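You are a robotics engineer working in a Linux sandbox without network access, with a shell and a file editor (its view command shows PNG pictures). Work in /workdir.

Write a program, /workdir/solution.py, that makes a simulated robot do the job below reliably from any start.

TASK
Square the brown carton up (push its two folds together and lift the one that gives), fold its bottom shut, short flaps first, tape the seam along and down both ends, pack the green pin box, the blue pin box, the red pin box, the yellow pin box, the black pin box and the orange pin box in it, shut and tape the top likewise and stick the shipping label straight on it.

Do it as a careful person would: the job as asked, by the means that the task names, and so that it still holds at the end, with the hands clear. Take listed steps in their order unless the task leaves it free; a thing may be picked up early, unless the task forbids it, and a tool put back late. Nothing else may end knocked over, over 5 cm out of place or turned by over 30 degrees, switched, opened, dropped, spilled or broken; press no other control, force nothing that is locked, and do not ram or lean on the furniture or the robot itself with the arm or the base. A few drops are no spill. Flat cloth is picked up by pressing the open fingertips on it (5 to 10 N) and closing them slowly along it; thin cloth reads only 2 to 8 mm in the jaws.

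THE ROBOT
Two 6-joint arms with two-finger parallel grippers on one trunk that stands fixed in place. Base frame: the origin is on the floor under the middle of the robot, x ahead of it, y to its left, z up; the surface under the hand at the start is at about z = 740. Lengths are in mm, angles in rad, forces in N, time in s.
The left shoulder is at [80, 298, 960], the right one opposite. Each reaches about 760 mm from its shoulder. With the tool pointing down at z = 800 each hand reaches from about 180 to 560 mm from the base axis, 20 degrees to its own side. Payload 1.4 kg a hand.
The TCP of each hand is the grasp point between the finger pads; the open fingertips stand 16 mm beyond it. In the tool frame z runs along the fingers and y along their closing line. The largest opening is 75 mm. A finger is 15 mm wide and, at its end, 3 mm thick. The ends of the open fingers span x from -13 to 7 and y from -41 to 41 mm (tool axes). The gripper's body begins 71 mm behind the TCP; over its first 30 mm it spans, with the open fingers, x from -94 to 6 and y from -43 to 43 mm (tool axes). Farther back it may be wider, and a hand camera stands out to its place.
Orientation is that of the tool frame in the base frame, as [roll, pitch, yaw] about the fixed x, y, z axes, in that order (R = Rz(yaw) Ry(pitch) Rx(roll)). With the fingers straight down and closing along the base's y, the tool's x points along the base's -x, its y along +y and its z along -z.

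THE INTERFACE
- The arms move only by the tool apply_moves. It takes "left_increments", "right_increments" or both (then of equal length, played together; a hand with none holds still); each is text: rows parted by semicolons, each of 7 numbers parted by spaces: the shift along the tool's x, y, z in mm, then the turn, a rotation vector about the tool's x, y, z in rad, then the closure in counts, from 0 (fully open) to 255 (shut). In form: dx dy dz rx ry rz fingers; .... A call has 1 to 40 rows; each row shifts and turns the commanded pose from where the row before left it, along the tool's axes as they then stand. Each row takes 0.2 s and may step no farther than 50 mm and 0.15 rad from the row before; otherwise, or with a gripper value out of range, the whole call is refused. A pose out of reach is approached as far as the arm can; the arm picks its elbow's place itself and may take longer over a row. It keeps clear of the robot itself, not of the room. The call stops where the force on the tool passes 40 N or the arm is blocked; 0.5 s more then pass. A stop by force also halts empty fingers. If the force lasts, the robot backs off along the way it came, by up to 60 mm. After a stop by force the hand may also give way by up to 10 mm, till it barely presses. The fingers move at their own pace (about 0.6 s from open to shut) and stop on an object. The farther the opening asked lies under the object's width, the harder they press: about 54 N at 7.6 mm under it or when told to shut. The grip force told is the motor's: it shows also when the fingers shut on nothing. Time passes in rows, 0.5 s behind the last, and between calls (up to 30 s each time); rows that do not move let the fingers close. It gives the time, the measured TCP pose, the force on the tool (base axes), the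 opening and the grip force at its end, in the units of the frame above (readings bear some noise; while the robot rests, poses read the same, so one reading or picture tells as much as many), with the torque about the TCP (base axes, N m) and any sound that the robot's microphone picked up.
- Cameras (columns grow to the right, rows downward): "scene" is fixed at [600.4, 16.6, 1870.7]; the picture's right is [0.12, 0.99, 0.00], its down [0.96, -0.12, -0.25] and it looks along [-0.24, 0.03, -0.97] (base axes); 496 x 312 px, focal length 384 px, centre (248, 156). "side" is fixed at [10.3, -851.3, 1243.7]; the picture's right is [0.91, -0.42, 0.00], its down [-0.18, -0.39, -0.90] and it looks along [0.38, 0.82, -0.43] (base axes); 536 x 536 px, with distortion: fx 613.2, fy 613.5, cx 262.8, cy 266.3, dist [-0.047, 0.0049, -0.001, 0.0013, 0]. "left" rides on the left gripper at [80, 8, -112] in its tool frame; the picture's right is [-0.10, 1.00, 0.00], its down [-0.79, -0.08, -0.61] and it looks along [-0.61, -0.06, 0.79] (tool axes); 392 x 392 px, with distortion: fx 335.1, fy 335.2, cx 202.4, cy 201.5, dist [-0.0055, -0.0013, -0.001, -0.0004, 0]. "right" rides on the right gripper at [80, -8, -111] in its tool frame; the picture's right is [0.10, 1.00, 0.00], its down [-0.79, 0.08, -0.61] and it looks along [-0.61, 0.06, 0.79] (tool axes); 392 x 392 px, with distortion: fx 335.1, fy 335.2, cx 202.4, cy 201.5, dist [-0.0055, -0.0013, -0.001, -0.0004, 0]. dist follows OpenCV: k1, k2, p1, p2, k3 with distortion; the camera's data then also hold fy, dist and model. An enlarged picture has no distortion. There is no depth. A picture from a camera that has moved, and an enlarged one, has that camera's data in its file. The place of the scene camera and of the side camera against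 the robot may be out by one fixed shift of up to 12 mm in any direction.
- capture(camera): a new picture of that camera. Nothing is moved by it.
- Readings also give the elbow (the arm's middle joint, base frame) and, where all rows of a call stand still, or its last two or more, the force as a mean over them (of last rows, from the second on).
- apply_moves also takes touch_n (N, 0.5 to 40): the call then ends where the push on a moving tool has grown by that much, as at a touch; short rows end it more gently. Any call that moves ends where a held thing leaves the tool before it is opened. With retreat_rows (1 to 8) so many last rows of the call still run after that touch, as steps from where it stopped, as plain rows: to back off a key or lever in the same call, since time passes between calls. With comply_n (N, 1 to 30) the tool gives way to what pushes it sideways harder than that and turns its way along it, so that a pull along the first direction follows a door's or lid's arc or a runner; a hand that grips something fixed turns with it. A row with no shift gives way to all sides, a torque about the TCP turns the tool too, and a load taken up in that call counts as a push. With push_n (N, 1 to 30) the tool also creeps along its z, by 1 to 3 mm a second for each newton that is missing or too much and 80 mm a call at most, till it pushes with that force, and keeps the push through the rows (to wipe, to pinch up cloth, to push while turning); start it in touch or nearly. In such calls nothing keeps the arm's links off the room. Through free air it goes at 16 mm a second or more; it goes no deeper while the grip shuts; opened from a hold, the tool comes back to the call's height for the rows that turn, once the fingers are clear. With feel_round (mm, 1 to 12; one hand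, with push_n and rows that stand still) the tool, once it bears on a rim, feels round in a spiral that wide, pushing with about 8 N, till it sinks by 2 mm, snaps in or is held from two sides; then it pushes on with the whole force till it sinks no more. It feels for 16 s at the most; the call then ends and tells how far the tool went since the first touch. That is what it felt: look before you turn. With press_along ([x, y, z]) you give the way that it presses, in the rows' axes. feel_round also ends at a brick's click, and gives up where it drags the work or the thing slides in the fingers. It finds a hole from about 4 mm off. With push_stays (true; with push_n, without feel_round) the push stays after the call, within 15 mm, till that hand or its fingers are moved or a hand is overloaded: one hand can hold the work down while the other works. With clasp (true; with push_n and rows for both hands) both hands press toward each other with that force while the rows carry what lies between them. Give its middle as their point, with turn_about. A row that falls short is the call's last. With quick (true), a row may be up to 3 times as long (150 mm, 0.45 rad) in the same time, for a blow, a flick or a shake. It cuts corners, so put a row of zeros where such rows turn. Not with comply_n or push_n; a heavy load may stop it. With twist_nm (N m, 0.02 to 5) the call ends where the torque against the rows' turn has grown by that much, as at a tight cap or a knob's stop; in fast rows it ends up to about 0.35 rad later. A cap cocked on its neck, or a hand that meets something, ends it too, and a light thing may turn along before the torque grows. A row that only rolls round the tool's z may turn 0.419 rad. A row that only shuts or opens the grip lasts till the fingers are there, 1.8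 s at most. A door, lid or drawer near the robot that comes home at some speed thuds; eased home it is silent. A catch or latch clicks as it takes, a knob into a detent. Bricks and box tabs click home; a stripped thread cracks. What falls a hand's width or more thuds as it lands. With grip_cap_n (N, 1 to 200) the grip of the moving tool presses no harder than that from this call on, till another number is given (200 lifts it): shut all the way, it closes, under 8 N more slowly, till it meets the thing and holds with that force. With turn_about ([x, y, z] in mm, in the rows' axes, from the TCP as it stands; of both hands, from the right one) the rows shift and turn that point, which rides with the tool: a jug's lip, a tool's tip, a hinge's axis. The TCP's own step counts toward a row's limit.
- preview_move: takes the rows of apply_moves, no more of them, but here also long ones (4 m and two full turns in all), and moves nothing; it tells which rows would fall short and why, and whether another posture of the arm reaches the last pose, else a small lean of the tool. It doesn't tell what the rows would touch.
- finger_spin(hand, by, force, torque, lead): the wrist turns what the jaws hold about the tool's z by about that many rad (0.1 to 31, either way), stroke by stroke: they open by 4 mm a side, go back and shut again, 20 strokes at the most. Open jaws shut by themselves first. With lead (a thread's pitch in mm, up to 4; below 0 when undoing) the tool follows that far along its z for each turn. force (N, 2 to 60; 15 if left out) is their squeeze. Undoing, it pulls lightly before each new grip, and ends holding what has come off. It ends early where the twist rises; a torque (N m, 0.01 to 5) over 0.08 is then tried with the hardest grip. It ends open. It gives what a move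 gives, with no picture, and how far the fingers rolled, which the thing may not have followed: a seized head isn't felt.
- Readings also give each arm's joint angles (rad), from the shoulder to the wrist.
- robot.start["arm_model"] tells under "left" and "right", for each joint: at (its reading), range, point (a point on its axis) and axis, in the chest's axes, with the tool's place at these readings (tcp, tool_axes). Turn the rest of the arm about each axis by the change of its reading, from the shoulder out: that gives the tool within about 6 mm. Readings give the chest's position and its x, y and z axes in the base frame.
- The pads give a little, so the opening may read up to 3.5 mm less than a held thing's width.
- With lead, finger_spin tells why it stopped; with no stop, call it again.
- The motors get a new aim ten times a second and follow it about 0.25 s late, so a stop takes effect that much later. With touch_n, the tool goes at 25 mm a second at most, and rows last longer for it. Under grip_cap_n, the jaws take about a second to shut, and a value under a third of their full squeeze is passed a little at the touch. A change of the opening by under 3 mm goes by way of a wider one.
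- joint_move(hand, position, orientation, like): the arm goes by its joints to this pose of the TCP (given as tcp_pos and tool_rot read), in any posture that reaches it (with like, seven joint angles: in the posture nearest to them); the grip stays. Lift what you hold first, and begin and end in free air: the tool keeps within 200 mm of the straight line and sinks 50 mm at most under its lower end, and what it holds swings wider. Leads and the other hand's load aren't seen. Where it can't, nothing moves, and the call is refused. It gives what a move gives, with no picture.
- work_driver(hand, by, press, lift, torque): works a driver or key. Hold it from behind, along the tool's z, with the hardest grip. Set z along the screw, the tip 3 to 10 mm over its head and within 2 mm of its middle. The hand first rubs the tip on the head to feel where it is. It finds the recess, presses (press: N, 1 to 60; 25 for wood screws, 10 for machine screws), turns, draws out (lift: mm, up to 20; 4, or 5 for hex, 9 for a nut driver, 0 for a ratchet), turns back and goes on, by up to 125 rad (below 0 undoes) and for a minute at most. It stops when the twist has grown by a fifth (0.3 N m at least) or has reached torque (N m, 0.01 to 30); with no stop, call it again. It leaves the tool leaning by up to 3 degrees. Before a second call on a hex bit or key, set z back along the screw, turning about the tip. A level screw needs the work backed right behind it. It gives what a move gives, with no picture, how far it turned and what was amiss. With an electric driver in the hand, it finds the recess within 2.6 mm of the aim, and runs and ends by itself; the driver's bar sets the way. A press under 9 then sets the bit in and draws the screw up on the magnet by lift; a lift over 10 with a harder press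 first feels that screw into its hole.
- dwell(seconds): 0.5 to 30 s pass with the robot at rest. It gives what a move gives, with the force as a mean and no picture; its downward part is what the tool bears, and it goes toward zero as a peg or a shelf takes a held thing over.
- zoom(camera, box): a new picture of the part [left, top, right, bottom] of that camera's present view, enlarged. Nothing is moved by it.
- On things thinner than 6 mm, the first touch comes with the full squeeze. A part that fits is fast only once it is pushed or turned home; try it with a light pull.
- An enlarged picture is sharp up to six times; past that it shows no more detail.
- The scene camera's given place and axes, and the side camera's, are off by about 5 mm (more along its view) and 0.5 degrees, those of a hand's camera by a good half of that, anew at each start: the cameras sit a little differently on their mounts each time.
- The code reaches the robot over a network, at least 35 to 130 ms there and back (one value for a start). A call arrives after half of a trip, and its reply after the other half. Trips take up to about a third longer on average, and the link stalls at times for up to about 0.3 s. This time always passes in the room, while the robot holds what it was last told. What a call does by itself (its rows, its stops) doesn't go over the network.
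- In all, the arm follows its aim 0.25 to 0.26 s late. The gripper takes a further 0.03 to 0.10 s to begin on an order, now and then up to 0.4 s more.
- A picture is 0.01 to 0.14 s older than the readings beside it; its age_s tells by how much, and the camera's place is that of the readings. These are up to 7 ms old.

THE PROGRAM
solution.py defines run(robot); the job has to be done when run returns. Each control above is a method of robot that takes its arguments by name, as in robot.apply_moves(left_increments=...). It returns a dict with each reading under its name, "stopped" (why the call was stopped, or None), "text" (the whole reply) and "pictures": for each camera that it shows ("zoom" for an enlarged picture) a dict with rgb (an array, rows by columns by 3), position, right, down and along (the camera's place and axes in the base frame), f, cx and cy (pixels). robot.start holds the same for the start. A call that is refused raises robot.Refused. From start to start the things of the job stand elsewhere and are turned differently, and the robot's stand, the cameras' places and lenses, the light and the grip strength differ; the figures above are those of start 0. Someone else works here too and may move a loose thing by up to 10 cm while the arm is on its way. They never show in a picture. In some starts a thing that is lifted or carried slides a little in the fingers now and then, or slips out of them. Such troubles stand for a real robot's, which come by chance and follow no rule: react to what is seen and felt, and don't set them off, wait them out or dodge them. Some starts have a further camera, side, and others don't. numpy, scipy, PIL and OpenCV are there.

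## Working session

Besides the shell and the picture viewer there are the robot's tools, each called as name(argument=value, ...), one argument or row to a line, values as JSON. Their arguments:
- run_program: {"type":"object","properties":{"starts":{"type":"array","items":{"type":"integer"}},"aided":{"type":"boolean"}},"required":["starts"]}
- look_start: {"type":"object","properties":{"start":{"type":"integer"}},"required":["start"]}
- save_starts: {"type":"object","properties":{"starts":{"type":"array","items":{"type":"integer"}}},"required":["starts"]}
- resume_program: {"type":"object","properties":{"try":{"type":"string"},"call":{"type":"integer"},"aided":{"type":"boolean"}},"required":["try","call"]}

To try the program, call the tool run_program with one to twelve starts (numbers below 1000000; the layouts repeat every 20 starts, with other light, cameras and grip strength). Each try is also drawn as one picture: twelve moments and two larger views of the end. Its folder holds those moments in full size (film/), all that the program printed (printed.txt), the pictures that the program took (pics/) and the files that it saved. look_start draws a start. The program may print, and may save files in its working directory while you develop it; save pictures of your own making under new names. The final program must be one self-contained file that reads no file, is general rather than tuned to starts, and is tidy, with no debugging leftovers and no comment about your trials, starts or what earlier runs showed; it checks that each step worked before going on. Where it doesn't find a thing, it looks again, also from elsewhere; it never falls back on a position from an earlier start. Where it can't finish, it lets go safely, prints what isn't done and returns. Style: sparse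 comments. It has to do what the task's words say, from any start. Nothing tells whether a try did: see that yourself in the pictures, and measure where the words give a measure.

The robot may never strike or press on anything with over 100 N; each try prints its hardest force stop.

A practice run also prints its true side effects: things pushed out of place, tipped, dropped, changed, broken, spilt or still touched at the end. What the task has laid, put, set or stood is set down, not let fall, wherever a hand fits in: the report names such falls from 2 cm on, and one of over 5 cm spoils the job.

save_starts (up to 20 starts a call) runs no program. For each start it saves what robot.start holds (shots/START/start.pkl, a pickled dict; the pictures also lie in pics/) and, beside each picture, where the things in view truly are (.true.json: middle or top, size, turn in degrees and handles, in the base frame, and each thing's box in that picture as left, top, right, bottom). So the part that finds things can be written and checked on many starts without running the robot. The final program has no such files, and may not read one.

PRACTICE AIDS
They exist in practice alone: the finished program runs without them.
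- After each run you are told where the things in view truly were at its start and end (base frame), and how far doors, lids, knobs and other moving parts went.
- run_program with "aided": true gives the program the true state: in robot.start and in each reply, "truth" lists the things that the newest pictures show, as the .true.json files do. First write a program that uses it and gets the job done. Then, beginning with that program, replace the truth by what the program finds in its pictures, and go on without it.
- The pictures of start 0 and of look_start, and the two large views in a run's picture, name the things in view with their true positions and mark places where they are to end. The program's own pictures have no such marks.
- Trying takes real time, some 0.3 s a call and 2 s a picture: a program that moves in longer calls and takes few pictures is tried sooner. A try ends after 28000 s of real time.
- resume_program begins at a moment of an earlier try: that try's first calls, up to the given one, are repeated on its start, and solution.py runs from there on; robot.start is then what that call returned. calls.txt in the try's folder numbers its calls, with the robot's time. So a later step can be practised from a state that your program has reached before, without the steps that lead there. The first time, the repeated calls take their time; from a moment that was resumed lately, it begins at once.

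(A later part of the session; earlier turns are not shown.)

```bash
cd /workdir && ls && wc -l src/*.py dev.py && cat solution.py && cat dev.py
```

```text
dev.py
dev0.py
dry.py
ed.py
mont.py
old
pics
runs
shots
show.sh
solution.py
src
start0
t_ba.py
t_ba2.py
t_cal.py
t_cam.py
t_d.py
t_find.py
t_fit.py
t_g.py
t_kin.py
t_l.py
t_lay.py
t_lay2.py
t_lay20.py
t_p.py
t_pin.py
t_reach.py
t_reach2.py
t_reach3.py
t_reach4.py
t_sv.py
t_views.py
t_w.py
t_x.py
tmp
   179 src/a_kin.py
   350 src/b_motion.py
   182 src/c_vision.py
   182 src/d_find.py
   128 src/e_sight.py
   150 src/f_gun.py
   505 src/g_carton.py
   126 src/h_tape.py
   140 src/i_pack.py
    90 src/j_label.py
   137 dev.py
  2169 total
exec(open('/workdir/dev.py').read())
ALL=['calibrate','park_gun','clear_work_spot','square','stand_inverted','crease_shorts','ready_bottom','shut_bottom',('tape',180),'stand_upright','pack','shut_top',('tape',102),'stick_label','return_gun']
def run(robot):
    stages(robot,Labelling,ALL,pics=('locate','far55','ended','put','across','held','far90','over','lying','pressed','freed','wiped'),truths=('carried','near90','gripped','started'),quiet=('way',))
# development harness: exec'd by the experiment solution.py
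import glob as _g, pickle, time, os, sys, traceback
for _f in sorted(_g.glob('/workdir/src/*.py')): exec(compile(open(_f).read(),_f,'exec'))
from PIL import Image
np.set_printoptions(precision=1,suppress=True,linewidth=200)
_log=open('log.txt','a') if '/runs/' in os.getcwd() else sys.stdout
def log(*a):
    print(*a,file=_log,flush=True)
class Counting:
    def __init__(s,robot,n=0):
        s.r=robot;s.n=n;s.start=robot.start;s.Refused=robot.Refused;s.t=robot.start.get('t',0);s.truth={};s.pics=0;s.note(robot.start)
    def note(s,r):
        s.last=r.get('truth') or []
        for t in s.last: s.truth[t['name']+(str([round(v/60) for v in t['centre']]) if t['name']=='pin box' else '')]=t
    def __getattr__(s,k):
        f=getattr(s.r,k)
        def g(**kw):
            s.n+=1
            r=f(**kw)
            s.t=r.get('t',s.t)
            if 'truth' in r: s.note(r)
            if r.get('stopped'): log('   STOP',s.n,r['stopped'][:90])
            h=[l for l in r['text'].split('\n') if l.startswith('heard') and set(l[7:].split(', '))!={'rip'}]
            if h: log('   SOUND',s.n,h)
            if 'short by' in r.get('text',''): log('   TEXT',s.n,[l for l in r['text'].split('\n') if 'short by' in l][0][:200])
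            return r
        return g
def plain(v):
    if isinstance(v,View): return ('VIEW',{**v.__dict__,'blurred':{}})
    if isinstance(v,list): return [plain(x) for x in v]
    if isinstance(v,dict): return {k:plain(x) for k,x in v.items()}
    return v
def unplain(v):
    if isinstance(v,tuple) and len(v)==2 and isinstance(v[0],str) and v[0]=='VIEW':
        o=View.__new__(View);o.__dict__.update(v[1],blurred={});return o
    if isinstance(v,list): return [unplain(x) for x in v]
    if isinstance(v,dict): return {k:unplain(x) for k,x in v.items()}
    return v
def save(j,name):
    d=plain({k:v for k,v in j.__dict__.items() if k not in('robot','L','R','reply')})
    pickle.dump((j.robot.n,d,j.L.__dict__,j.R.__dict__,j.robot.truth),open(f'ck_{name}.pkl','wb'));log('CHECKPOINT',name,'call',j.robot.n,'t',j.robot.t)
def load(cls,robot,path):
    n,d,l,r,truth=pickle.load(open('/workdir/runs/'+path+'.pkl','rb'))
    j=cls.__new__(cls);j.__dict__.update(unplain(d))
    if robot is not None: j.robot=Counting(robot,n);j.reply=robot.start;j.robot.truth=truth
    else: j.truth=truth
    j.L=Arm.__new__(Arm);j.L.__dict__.update(l);j.R=Arm.__new__(Arm);j.R.__dict__.update(r)
    return j
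_k=[0]
def keep(rgb,name):
    _k[0]+=1;Image.fromarray(rgb).save(f's{_k[0]:02d}_{name}.png')
def shot(j,name,centre,size=250,cam='side'):
    if cam not in j.cams: cam='scene'
    p=j.cams[cam];c=at(inv(camera_pose(p)),centre);u=p['f']*c[:2]/c[2]+[p['cx'],p['cy']];h=p['f']*size/c[2]
    H,W=p['shape'][:2];hx=h*W/H
    r=j.robot.zoom(camera=cam,box=[int(max(0,u[0]-hx)),int(max(0,u[1]-h)),int(min(W,u[0]+hx)),int(min(H,u[1]+h))])
    keep(r['pictures']['zoom']['rgb'],name+'_'+cam);return r.get('truth')
def cams_of(robot): return {c:{**{k:v for k,v in p.items() if k!='rgb'},'shape':p['rgb'].shape} for c,p in robot.start['pictures'].items()}
def state(j,tag='',arms=None):
    log(tag,'n',j.robot.n,*[f"| {a.name[0]} now {a.now[:3,3]} aim-now {a.aim[:3,3]-a.now[:3,3]} dr {deg(rotvec(a.aim[:3,:3]@a.now[:3,:3].T))} F {a.force} gap {a.gap}" for a in arms or (j.L,j.R)])
def brief(T):
    s=[]
    for t in T or []:
        n=t['name'].replace('brown carton','C')
        if 'now' in t and (abs(t['now'])<3 or abs(t['now']-90)<4): continue
        if 'now' in t: s.append(f"{''.join(w[0] for w in n.split()[1:])}={t['now']:.0f}" if 'wall' not in n else f"{n.split()[1]}W={t['now']:.0f}")
        elif n in('C','red tape gun'): s.append(f"{n[-3:]}{[int(v) for v in t['centre']]} yaw{t['yaw']:.0f} tilt{t['tilt']}")
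    return ' '.join(sorted(s))
def fresh(robot,cls):
    j=cls(Counting(robot));j.cams=cams_of(robot);return j
def tget(T,name):
    return next((t for t in T or [] if t['name']==name or t['name']=='brown carton '+name),None)
def mg(arm,Ts): return np.round([arm.margin(T) for T in Ts],2).tolist()
def look2(j,n,c,size=220):
    T=shot(j,n,vec(*c),size);T2=j.robot.capture(camera='scene').get('truth') or [];T=list({t['name']:t for t in (T or [])+T2}.values());log(n,brief(T));return T
class Fake:
    def __init__(s,k): s.start=pickle.load(open(f'/workdir/shots/{k}/start.pkl','rb'))
def lay(cls,k):
    j=cls(Fake(k));j.__dict__.update(pickle.load(open(f'/workdir/tmp/lay{k}.pkl','rb')));return j
def plot(j,extra=(),title='',sc=.3):
    im=np.full((int(800*sc),int(1400*sc),3),255,np.uint8)
    px=lambda P:np.int32(np.c_[(750-P[:,1])*sc*1.0-10,(820-P[:,0])*sc])
    def draw(b,c):
        T,h=b;P=at(T,np.array([[sx*h[0],sy*h[1],0] for sx,sy in((1,1),(1,-1),(-1,-1),(-1,1))]));cv2.polylines(im,[px(P)],True,c,1,cv2.LINE_AA)
    draw(block(j.leaflet,-345,135,-590,520,0,0),(180,150,100));draw(PLATFORM,(128,128,128))
    for n,bs in j.blocks.items():
        if n not in('table','wall'):
            for b in bs[n=='leaflet':]: draw(b,(0,0,0))
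    for bs,c in extra:
        for b in bs: draw(b,c)
    cv2.putText(im,title,(3,12),0,.4,(0,0,200),1,cv2.LINE_AA);return Image.fromarray(im)
def fmt(v):
    if isinstance(v,np.ndarray) and v.shape==(4,4): return f'<{v[0,3]:.0f},{v[1,3]:.0f},{v[2,3]:.0f}|{deg(yaw_of(v)):.1f}>'
    if isinstance(v,np.ndarray): return '['+' '.join(f'{x:.1f}' for x in v.ravel())+']'
    if isinstance(v,(float,np.floating)): return f'{v:.2f}'
    if isinstance(v,(tuple,list)): return '('+','.join(map(fmt,v))+')'
    return str(v)
def drawn(view,edges,C):
    im=view.rgb.copy()
    for x0,x1,y0,y1,z in edges:
        p=(view.pixels(at(C,[[x0,y0,z],[x1,y1,z]]))*8).astype(int)
        for a in p: cv2.circle(im,tuple(map(int,a)),16,(0,0,255),-1,cv2.LINE_AA,3)
    return im
def devcls(cls,pics=(),truths=(),quiet=()):
    class Dev(cls):
        def note(s,tag,*a):
            extra=''
            if a and isinstance(a[-1],list) and isinstance(a[-2],View):
                pickle.dump((plain(a[-2]),a[-1],a[-3],s.carton,s.robot.last),open(f'v_{s.robot.n}.pkl','wb'))
                if tag in pics or '*' in pics: keep(drawn(a[-2],a[-1],a[-3]),tag)
                if tag=='locate' and max(a[1])<.3: keep(drawn(a[-2],a[-1],a[-3]),tag)
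                a=a[:-2]+('from',s.carton);extra=brief(s.robot.last)
            elif a and isinstance(a[-1],View):
                pickle.dump((plain(a[-1]),s.L.__dict__,s.R.__dict__,getattr(s,'grasp',None),s.boxes,s.robot.last),open(f'h_{tag}_{s.robot.n}.pkl','wb'));a=a[:-1]
            elif tag=='failed':
                T=shot(s,tag,vec(380,0,800),480);keep(s.robot.capture(camera='scene')['pictures']['scene']['rgb'],tag)
                extra=brief(T)+' '+' '.join(f"box{[int(v) for v in t['centre']]}t{t['tilt']}" for t in s.robot.last if t['name']=='pin box')
            elif tag in pics or ('*' in pics and tag not in quiet):
                c=s.focus if getattr(s,'focus',None) is not None else (at(s.carton,[0,0,110]),260)
                T=shot(s,tag,*c);extra=brief(T)
            elif tag in truths: extra=brief(s.robot.capture(camera='scene').get('truth'))
            elif tag=='flat': extra=brief([t for t in s.robot.last if 'now' not in t])
            if tag not in quiet: log(f'{s.robot.t:.0f}s #{s.robot.n}',tag,*map(fmt,a),extra)
    return Dev
def stages(robot,cls,names,ck=None,**k):
    """runs stages; ck: 'NNN_start*/ck_x' of this start"""
    D=devcls(cls,**k)
    j=load(D,robot,ck) if ck else fresh(robot,D)
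    try:
        for n in names:
            n,*a=n if isinstance(n,tuple) else (n,)
            if callable(n): n(j,*a);n=n.__name__
            else: getattr(j,n)(*a)
            save(j,n+''.join(map(str,a)))
    except Failed as e: log('GAVE UP in',n,e);j.note('failed','end')
    except Exception: log(traceback.format_exc()[-900:])
    return j
```

```bash
cd /workdir && cat src/a_kin.py src/b_motion.py
```

```text
"""Squares a flat carton, closes and tapes it round six pin boxes and labels it."""
import itertools
import math

import cv2
import numpy as np
from scipy.optimize import least_squares
from scipy.spatial.transform import Rotation

TABLE = 740.0
X, Y, Z = np.eye(3)
DOWN = np.diag([-1.0, 1.0, -1.0])
Q_LOW = np.array([-2.583, -1.535, 0.035, -1.535, 0.035, -2.059])
Q_HIGH = np.array([3.019, 2.059, 3.054, 1.535, 3.106, 2.059])
WRIST_TO_TCP = np.array([44.0, 0.0, 166.3])
STIFFNESS = np.array([80.0, 80.0, 80.0, 10.2, 10.2, 10.2]) * 1000
rad, deg = np.radians, np.degrees


def vec(*a):
    return np.array(a, float)


def unit(v):
    return np.asarray(v, float) / np.linalg.norm(v)


def rot(v):
    return cv2.Rodrigues(np.asarray(v, float))[0]


def rotvec(R):
    v = vec(R[2, 1] - R[1, 2], R[0, 2] - R[2, 0], R[1, 0] - R[0, 1]) / 2
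    s, c = math.sqrt(v @ v), (R[0, 0] + R[1, 1] + R[2, 2] - 1) / 2
    return v * math.atan2(s, c) / max(s, 1e-12) if c > -0.9 else Rotation.from_matrix(R).as_rotvec()


def rx(a):
    c, s = math.cos(a), math.sin(a)
    return np.array([[1, 0, 0], [0, c, -s], [0, s, c]])


def ry(a):
    c, s = math.cos(a), math.sin(a)
    return np.array([[c, 0, s], [0, 1, 0], [-s, 0, c]])


def rz(a):
    c, s = math.cos(a), math.sin(a)
    return np.array([[c, -s, 0], [s, c, 0], [0, 0, 1]])


def wrap(a, period=2 * math.pi):
    return (a + period / 2) % period - period / 2


def pose(R=None, p=(0, 0, 0)):
    T = np.eye(4)
    if R is not None:
        T[:3, :3] = R
    T[:3, 3] = p
    return T


def inv(T):
    return pose(T[:3, :3].T, -T[:3, :3].T @ T[:3, 3])


def at(T, points):
    return np.asarray(points, float) @ T[:3, :3].T + T[:3, 3]


def shifted(T, d):
    return pose(T[:3, :3], T[:3, 3] + d)


def blend(A, B, s):
    turn = rotvec(A[:3, :3].T @ B[:3, :3])
    return pose(A[:3, :3] @ rot(turn * s), A[:3, 3] + s * (B[:3, 3] - A[:3, 3]))


def gap_between(A, B):
    return np.linalg.norm(B[:3, 3] - A[:3, 3]), np.linalg.norm(rotvec(A[:3, :3].T @ B[:3, :3]))


def axes(z, x):
    """Rotation with the given z axis and its x axis as near to x as can be."""
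    z = unit(z)
    x = unit(np.asarray(x, float) - z * np.dot(x, z))
    return np.array([x, z[[1, 2, 0]] * x[[2, 0, 1]] - z[[2, 0, 1]] * x[[1, 2, 0]], z]).T


def yaw_of(T):
    return math.atan2(T[1, 0], T[0, 0])


def chain(side, q):
    """Tool pose, and a point on and the direction of each joint axis. side: +1 right, -1 left."""
    base = vec(60, -300 * side, 960)
    A = rz(side * q[0])
    shoulder = base + 20 * A[:, 0]
    elbow = shoulder + A @ ry(q[1]) @ vec(0, 0, 264)
    pitch = elbow + A @ ry(q[1] + q[2] - math.pi / 2) @ vec(245, 0, 60)
    B = A @ ry(q[1] + q[2] + q[3] - math.pi)
    wrist = pitch - 74 * B[:, 2]
    R = B @ rx(-side * (q[4] - math.pi / 2)) @ rz(-side * q[5]) @ DOWN
    points = np.array([base, shoulder, elbow, pitch, wrist, wrist])
    ways = np.array([side * Z, A[:, 1], A[:, 1], A[:, 1], -side * B[:, 0], side * R[:, 2]])
    return pose(R, wrist + R @ WRIST_TO_TCP), points, ways


def fk(side, q):
    return chain(side, q)[0]


def ik(side, T):
    """Joint angles (elbow up) and their least margin to a limit in rad; below 0 out of reach."""
    R = T[:3, :3]
    w = T[:3, 3] - R @ WRIST_TO_TCP - vec(60, -300 * side, 960)
    az = math.atan2(w[1], w[0])
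    M = rz(-az) @ R @ DOWN
    phi = math.atan2(M[0, 2], M[2, 2])
    lean = -math.asin(max(-1.0, min(1.0, M[1, 2])))
    roll = math.atan2(M[1, 0], M[1, 1])
    r = math.hypot(w[0], w[1]) - 20 + 74 * math.sin(phi)
    h = w[2] + 74 * math.cos(phi)
    upper, fore = 264.0, math.hypot(245, 60)
    c = (r * r + h * h - upper ** 2 - fore ** 2) / (2 * upper * fore)
    bend = math.acos(max(-1.0, min(1.0, c)))
    q2 = math.atan2(r, h) - math.atan2(fore * math.sin(bend), upper + fore * math.cos(bend))
    q3 = bend + math.atan2(60, 245)
    q = vec(side * az, q2, q3, wrap(phi + math.pi - q2 - q3), math.pi / 2 - side * lean, -side * roll)
    margin = min((q - Q_LOW).min(), (Q_HIGH - q).min(), bend - 0.25 if c < 1 else -0.25 - (c - 1))
    return q, margin


def tip(point, z, x, back=16.0):
    """Tool pose with the fingertips at a point."""
    R = axes(z, x)
    return pose(R, np.asarray(point, float) - back * R[:, 2])


HAND = np.array([[-68, 0, -90, 44], [-20, 0, -90, 44], [-44, 0, -135, 40], [-32, 0, -52, 26], [-12, 0, -20, 14],
                 [40, 0, -110, 10], [80, 0, -112, 18]], float)

LINKS = np.vstack([np.linspace(*np.eye(5)[[a, a + 1]], n) for a, n in ((0, 7), (2, 5), (3, 3))])


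def body(side, q, opening=0.0, load=None):
    """The arm as balls (x, y, z, radius), the hand and its load last."""
    T, points, _ = chain(side, q)
    knee = points[2] + rz(side * q[0]) @ ry(q[1] + q[2] - math.pi / 2) @ vec(60, 0, 60)
    links = LINKS @ np.c_[[points[1], points[2], knee, points[3], points[4]], [40, 40, 36, 38, 40]]
    fingers = [[x, s * (opening / 2 + y), z, r] for s in (-1, 1) for x, y, z, r in ((-2, 2, 10, 6), (-10, 4, -25, 12))]
    hand = np.vstack([HAND, fingers] + ([] if load is None else [load]))
    return np.vstack([links, placed(T, hand)])


def between(balls, others):
    return (np.linalg.norm(balls[:, None, :3] - others[:, :3], axis=2) - balls[:, 3:] - others[:, 3]).min()


def outside(balls, blocks):
    """Least distance of the balls from any of the blocks, each a pose and half sizes."""
    poses, halves = map(np.array, zip(*blocks))
    d = abs((balls[:, :3] - poses[:, None, :3, 3]) @ poses[:, :3, :3]) - halves[:, None]
    return (np.sqrt((np.maximum(d, 0) ** 2).sum(2)) + np.minimum(d.max(2), 0) - balls[:, 3]).min()


def block(frame, x0, x1, y0, y1, z0, z1):
    return frame @ pose(None, vec(x0 + x1, y0 + y1, z0 + z1) / 2), vec(x1 - x0, y1 - y0, z1 - z0) / 2


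def placed(T, balls):
    return np.c_[at(T, balls[:, :3]), balls[:, 3]]


def level(x, y, z, yaw=0.0):
    return pose(rz(yaw), [x, y, z])


PLAY = rad([0.17, 0.06, 0.03, 0.03, 0.06, 0.08])
FLEX = vec(0.04, 0.04, 0.05, 0.055, 0.055, 0.03)
PLATFORM = (pose(None, [0, 0, 850]), vec(135, 410, 42))
MAST = (pose(None, [-22, 0, 1200]), vec(32, 32, 330))
TIP = vec(0, 0, 16)
PARK = vec(-0.9, -0.45, 1.85, 1.1, 1.57, 0)


class Failed(Exception):
    pass


def need(condition, trouble):
    if not condition:
        raise Failed(trouble)


class Arm:
    """One arm. Poses handed in and out are true ones; the motors' frame differs by the joint offsets."""

    def __init__(self, name, start):
        self.name, self.side = name, 1 if name == "right" else -1
        self.offset, self.bias, self.way = np.zeros((3, 6))
        self.shift = np.zeros(3)
        self.fingers, self.loads, self.held = 0, {}, None
        self.q = None
        self.take(start)
        self.cmd, self.last, self.lost, self.home = self.read.copy(), None, False, self.q
        self.nominal_mount = self.mount = inv(self.read) @ camera_pose(start["pictures"][name])

    def take(self, reply):
        n = self.name
        self.read = pose(Rotation.from_euler("xyz", reply[n + "_tool_rot"]).as_matrix(), reply[n + "_tcp_pos"])
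        q = np.array(reply[n + "_joint angles"])[[0, 1, 3, 4, 5, 6]]
        if self.q is not None:
            self.way = np.clip(self.way + (q - self.q) / 0.003, -1, 1)
        self.q = q
        self.force = np.array(reply.get(n + "_mean force", reply[n + "_force"]), float)
        self.gap, self.squeeze = reply[n + "_finger_gap"], reply[n + "_gripper_force"]

    def fk(self, q):
        return shifted(fk(self.side, q), self.shift)

    def ik(self, T):
        return ik(self.side, shifted(T, -self.shift))[0]

    @property
    def strain(self):
        return ik(self.side, self.cmd)[0] - self.q

    @property
    def links(self):
        """Joint angles beyond the gears' play and give, without the offsets."""
        return self.q - PLAY * self.way - FLEX * self.strain

    @property
    def now(self):
        return self.fk(self.links + self.offset)

    @property
    def aim(self):
        return self.last if self.last is not None else self.now

    def give(self, q):
        """How far the joints yield to the loads: each a force that the hand exerts, and its point in the tool."""
        if not self.loads:
            return np.zeros(6)
        T, points, ways = chain(self.side, q)
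        torque = sum((np.cross(at(T, p) - points, f) * ways).sum(1) for f, p in self.loads.values())
        return torque / STIFFNESS * (1 + FLEX)

    def motor(self, T):
        q = self.ik(T)
        q = q - self.offset + self.bias + self.give(q)
        return fk(self.side, np.clip(q, Q_LOW + 0.004, Q_HIGH - 0.004))

    def margin(self, T):
        q, m = ik(self.side, shifted(T, -self.shift))
        q = q - self.offset
        return min(m + 0.03, (q - Q_LOW).min(), (Q_HIGH - q).min())

    def push(self, force=None, point=TIP):
        """Sets the force that the next moves are to exert."""
        self.loads.pop("push", None)
        if force is not None:
            self.loads["push"] = np.asarray(force, float), point

    def where(self, frame, point=TIP):
        return at(inv(frame) @ self.now, point)

    def balls(self, q=None):
        q = self.q + self.offset if q is None else q
        return body(self.side, q, 75 * (1 - self.fingers / 255), self.held) + np.r_[self.shift, 0]


def camera_pose(picture):
    R = np.array([picture["right"], picture["down"], picture["along"]], float).T
    return pose(Rotation.from_matrix(R).as_matrix(), picture["position"])


def counts(opening):
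    return int(round(min(255, max(0, 255 * (1 - opening / 75)))))


class Motion:
    def __init__(self, robot):
        self.robot = robot
        self.L, self.R = Arm("left", robot.start), Arm("right", robot.start)
        self.reply, self.heard = robot.start, ""
        self.blocks = {"table": [block(pose(), 0, 1000, -1000, 1000, TABLE - 100, TABLE)],
                       "leaflet": [block(pose(ry(0.42), [560, 0, 850]), -25, 25, -330, 330, -200, 200)]}

    def took(self, reply):
        self.reply = reply
        self.L.take(reply)
        self.R.take(reply)
        self.heard += "".join(line for line in reply["text"].splitlines() if line.startswith("heard"))

    def other(self, arm):
        return self.L if arm is self.R else self.R

    def play(self, plans, **options):
        """Sends motor poses, a row each. Returns why it stopped, or None."""
        total = len(next(iter(plans.values())))
        for first in range(0, total, 40):
            text = {}
            for arm, poses in plans.items():
                rows, last = [], arm.cmd
                for T in poses[first:first + 40]:
                    D = inv(last) @ T
                    rows.append(" ".join(f"{v:.5f}" for v in [*D[:3, 3], *rotvec(D[:3, :3])]) + f" {arm.fingers}")
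                    last = T
                text[arm.name + "_increments"] = ";".join(rows)
            self.took(self.robot.apply_moves(**text, **options))
            stopped = self.reply["stopped"]
            for arm, poses in plans.items():
                part = poses[first:first + 40]
                short = arm.name + " hand out of reach" in self.reply["text"]
                if stopped:
                    arm.cmd = arm.read if "measured one" in stopped else nearest_on([arm.cmd] + part, arm.read)
                else:
                    arm.cmd = part[-1]
                arm.lost |= bool(stopped) or short
            if stopped:
                return stopped
        return None

    def move(self, paths, step=30.0, turn=0.1, rest=0, **options):
        """Straight lines through true poses; the arms pass their waypoints together."""
        paths = {arm: [p] if isinstance(p, np.ndarray) else list(p) for arm, p in paths.items()}
        count = max(len(p) for p in paths.values())
        paths = {arm: [arm.aim] + p + p[-1:] * (count - len(p)) for arm, p in paths.items()}
        plans = {arm: [] for arm in paths}
        for k in range(count):
            gaps = np.array([gap_between(p[k], p[k + 1]) for p in paths.values()])
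            n = max(1, math.ceil(max(gaps[:, 0].max() / step, gaps[:, 1].max() / turn) - 1e-6))
            for arm, p in paths.items():
                plans[arm] += [arm.motor(blend(p[k], p[k + 1], (i + 1) / n)) for i in range(n)]
        for arm, p in paths.items():
            plans[arm] = eased(arm, arm.motor(p[0]), plans[arm])
        stopped = self.play(refined({arm: p + p[-1:] * rest for arm, p in plans.items()}), **options)
        for arm, p in paths.items():
            arm.last = None if stopped else p[-1]
        need(not stopped or "touch_n" in options, stopped)
        return stopped

    def hold(self, *arms, rows=2, **options):
        return self.play({arm: [arm.cmd] * rows for arm in arms}, **options)

    def grip(self, arms, opening, **options):
        arms = [arms] if isinstance(arms, Arm) else arms
        for arm in arms:
            arm.fingers = counts(opening)
        return self.hold(*arms, rows=1, **options)

    def settle(self, *arms, tolerance=1.8, tries=3):
        """Trims the joint commands until the readings match the aims; for free air."""
        for _ in range(tries):
            off = {arm: arm.aim for arm in arms
                   if max(np.divide(gap_between(arm.now, arm.aim), (1, 0.01))) > tolerance}
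            if not off:
                return
            for arm, T in off.items():
                arm.bias = np.clip(arm.bias + 0.9 * (arm.ik(T) - arm.links - arm.offset), -0.2, 0.2)
            self.move(off)

    def room(self, arm, q, ignore=(), other=None):
        """Least distance of the arm, at these joint angles, from all that it could meet."""
        balls = arm.balls(q)
        gaps = [outside(balls[4:], self.things(ignore) + [PLATFORM, MAST]),
                between(balls[15:], np.vstack([balls[:5], [60, -300 * arm.side, 920, 50]]))]
        if "arm" not in ignore:
            gaps.append(between(balls, self.other(arm).balls() if other is None else other) - 30)
        return min(gaps)

    def things(self, ignore=()):
        return [b for name, parts in self.blocks.items() if name not in ignore for b in parts]

    def ease(self, arm, poses, ignore=("arm",), floor=-math.inf):
        """1 where all poses are well within reach and clear, below 0 where one isn't; gives up under floor."""
        ease = min(1.0, min(arm.margin(T) for T in poses) / 0.3)
        for T in poses:
            if ease <= floor:
                break
            ease = min(ease, self.room(arm, arm.ik(T), ignore) / 20)
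        return ease

    def route(self, arm, goal, ignore=()):
        """Joint waypoints to the goal that keep clear of everything."""
        first = arm.ik(arm.aim)
        ends = [min(18, self.room(arm, q, ignore) - 3) for q in (first, goal)]

        def shortfall(qs):
            worst = 0
            for a, b in zip(qs, qs[1:]):
                for q in np.linspace(a, b, 2 + int(abs(b - a).max() / 0.09))[1:]:
                    need = min(18, *(e + 40 * abs(q - end).max() for e, end in zip(ends, (first, goal))))
                    worst = max(worst, need - self.room(arm, q, ignore))
                    if worst > least:
                        return worst
            return worst

        def raised(q, by):
            return np.clip(q + by * vec(0, -0.9, 0.25, 0.4, 0, 0), Q_LOW + 0.05, Q_HIGH - 0.05)

        rng = np.random.default_rng(0)
        middle = (first + goal) / 2
        options = [[], [raised(middle, 0.3)], [raised(first, 0.3), raised(goal, 0.3)], [raised(middle, 0.6)],
                   [raised(first, 0.6), raised(goal, 0.6)], [raised(first, 0.3), PARK, raised(goal, 0.3)]]
        options += [[np.clip(raised(middle, 0.4) + rng.normal(0, 0.2 + k / 150, 6), Q_LOW + 0.1, Q_HIGH - 0.1)]
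                    for k in range(60)]
        best, least = None, math.inf
        for via in options:
            if all(abs(ik(arm.side, fk(arm.side, q))[0] - q).max() < 1e-3 for q in via):
                lack = shortfall([first] + via + [goal])
                if lack < least:
                    best, least = via, lack
                if lack <= 0:
                    break
        return [first] + best + [goal]

    def travel(self, goals, rate=0.12, ignore=()):
        """Goes by the joints, through free air, to poses or joint angles."""
        goals = {arm: T if T.ndim == 2 else arm.fk(T) for arm, T in goals.items()}
        plans = {}
        for arm, T in goals.items():
            self.resume(arm)
            qs = self.route(arm, arm.ik(T), ignore + (("arm",) if len(goals) > 1 else ()))
            path = [q for a, b in zip(qs, qs[1:]) for q in np.linspace(a, b, 2 + int(abs(b - a).max() / rate))[1:]]
            if arm.held is None:
                arm.bias = np.zeros(6)
            plans[arm] = eased(arm, arm.motor(arm.aim), [arm.motor(arm.fk(q)) for q in path])
        count = max(len(p) for p in plans.values())
        stopped = self.play(refined({arm: p + p[-1:] * (count - len(p)) for arm, p in plans.items()}))
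        for arm, T in goals.items():
            arm.last = None if stopped else T
        need(not stopped, stopped)

    def resume(self, arm):
        """After a stop the commanded pose is known only roughly; this sets it anew."""
        if arm.lost:
            T = arm.motor(arm.now)
            try:
                self.took(self.robot.joint_move(hand=arm.name, position=list(T[:3, 3]),
                                                orientation=list(Rotation.from_matrix(T[:3, :3]).as_euler("xyz"))))
                arm.cmd, arm.last, arm.lost = T, None, False
            except self.robot.Refused:
                pass

    def park(self, *arms):
        away = {arm: PARK for arm in arms if arm.last is None or abs(arm.ik(arm.last) - PARK).max() > 0.01}
        if away:
            self.travel(away)

    def withdraw(self, *arms):
        """After a mishap: eases off, opens any grip, rises and parks."""
        for arm in arms:
            arm.loads, arm.held, arm.bias, arm.last = {}, None, np.zeros(6), None
            if arm.squeeze > 5 and arm.fingers > 225:
                self.grip(arm, min(75, arm.gap + 14))
        for arm in arms:
            up = shifted(arm.now, np.clip(TABLE + 215 - arm.now[2, 3], 50, 150) * Z)
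            for way in ([lambda: self.move({arm: up})] * (abs(arm.q - PARK).max() > 0.3) + [lambda: self.park(arm)] * 2):
                try:
                    way()
                except Failed:
                    pass

    def persist(self, step, tries=3, arms=None):
        """Tries a step anew, from a fresh look, where it fails."""
        for attempt in range(tries):
            try:
                return step(attempt)
            except Failed as trouble:
                self.note("failed", str(trouble)[:90])
                if attempt == tries - 1:
                    raise
                self.withdraw(*(arms or (self.L, self.R)))

    def note(self, *a):
        pass

    def holds(self, arm, width, tolerance=4.0):
        return abs(arm.gap - width) < tolerance


def best_of(options, worth):
    """The best option and its worth; worth gets the best so far, to give up early."""
    best, most = None, -math.inf
    for option in options:
        value = worth(option, most)
        if value > most:
            best, most = option, value
    return best, most


def eased(arm, first, poses, rows=5):
    """Spreads a change of trim or load over the first rows."""
    jump = ik(arm.side, arm.cmd)[0] - ik(arm.side, first)[0]
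    rows = min(rows, len(poses))
    return [fk(arm.side, ik(arm.side, T)[0] + jump * (1 - (i + 1) / rows)) if i + 1 < rows else T
            for i, T in enumerate(poses)]


def refined(plans):
    """Splits rows that are too long for the robot."""
    out = {arm: [] for arm in plans}
    last = {arm: arm.cmd for arm in plans}
    for k in range(len(next(iter(plans.values())))):
        gaps = np.array([gap_between(last[arm], p[k]) for arm, p in plans.items()])
        n = max(1, math.ceil(max(gaps[:, 0].max() / 48, gaps[:, 1].max() / 0.145)))
        for arm, p in plans.items():
            out[arm] += [blend(last[arm], p[k], (i + 1) / n) for i in range(n)]
            last[arm] = p[k]
    return out


def nearest_on(poses, T):
    """The pose on a polyline of poses that is nearest to T."""
    best, least = poses[0], math.inf
    for A, B in zip(poses, poses[1:]):
        d = np.r_[B[:3, 3] - A[:3, 3], 100 * rotvec(B[:3, :3] @ A[:3, :3].T)]
        e = np.r_[T[:3, 3] - A[:3, 3], 100 * rotvec(T[:3, :3] @ A[:3, :3].T)]
        s = min(1.0, max(0.0, d @ e / (d @ d + 1e-9)))
        miss = np.linalg.norm(e - s * d)
        if miss < least:
            best, least = blend(A, B, s), miss
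    return best
```

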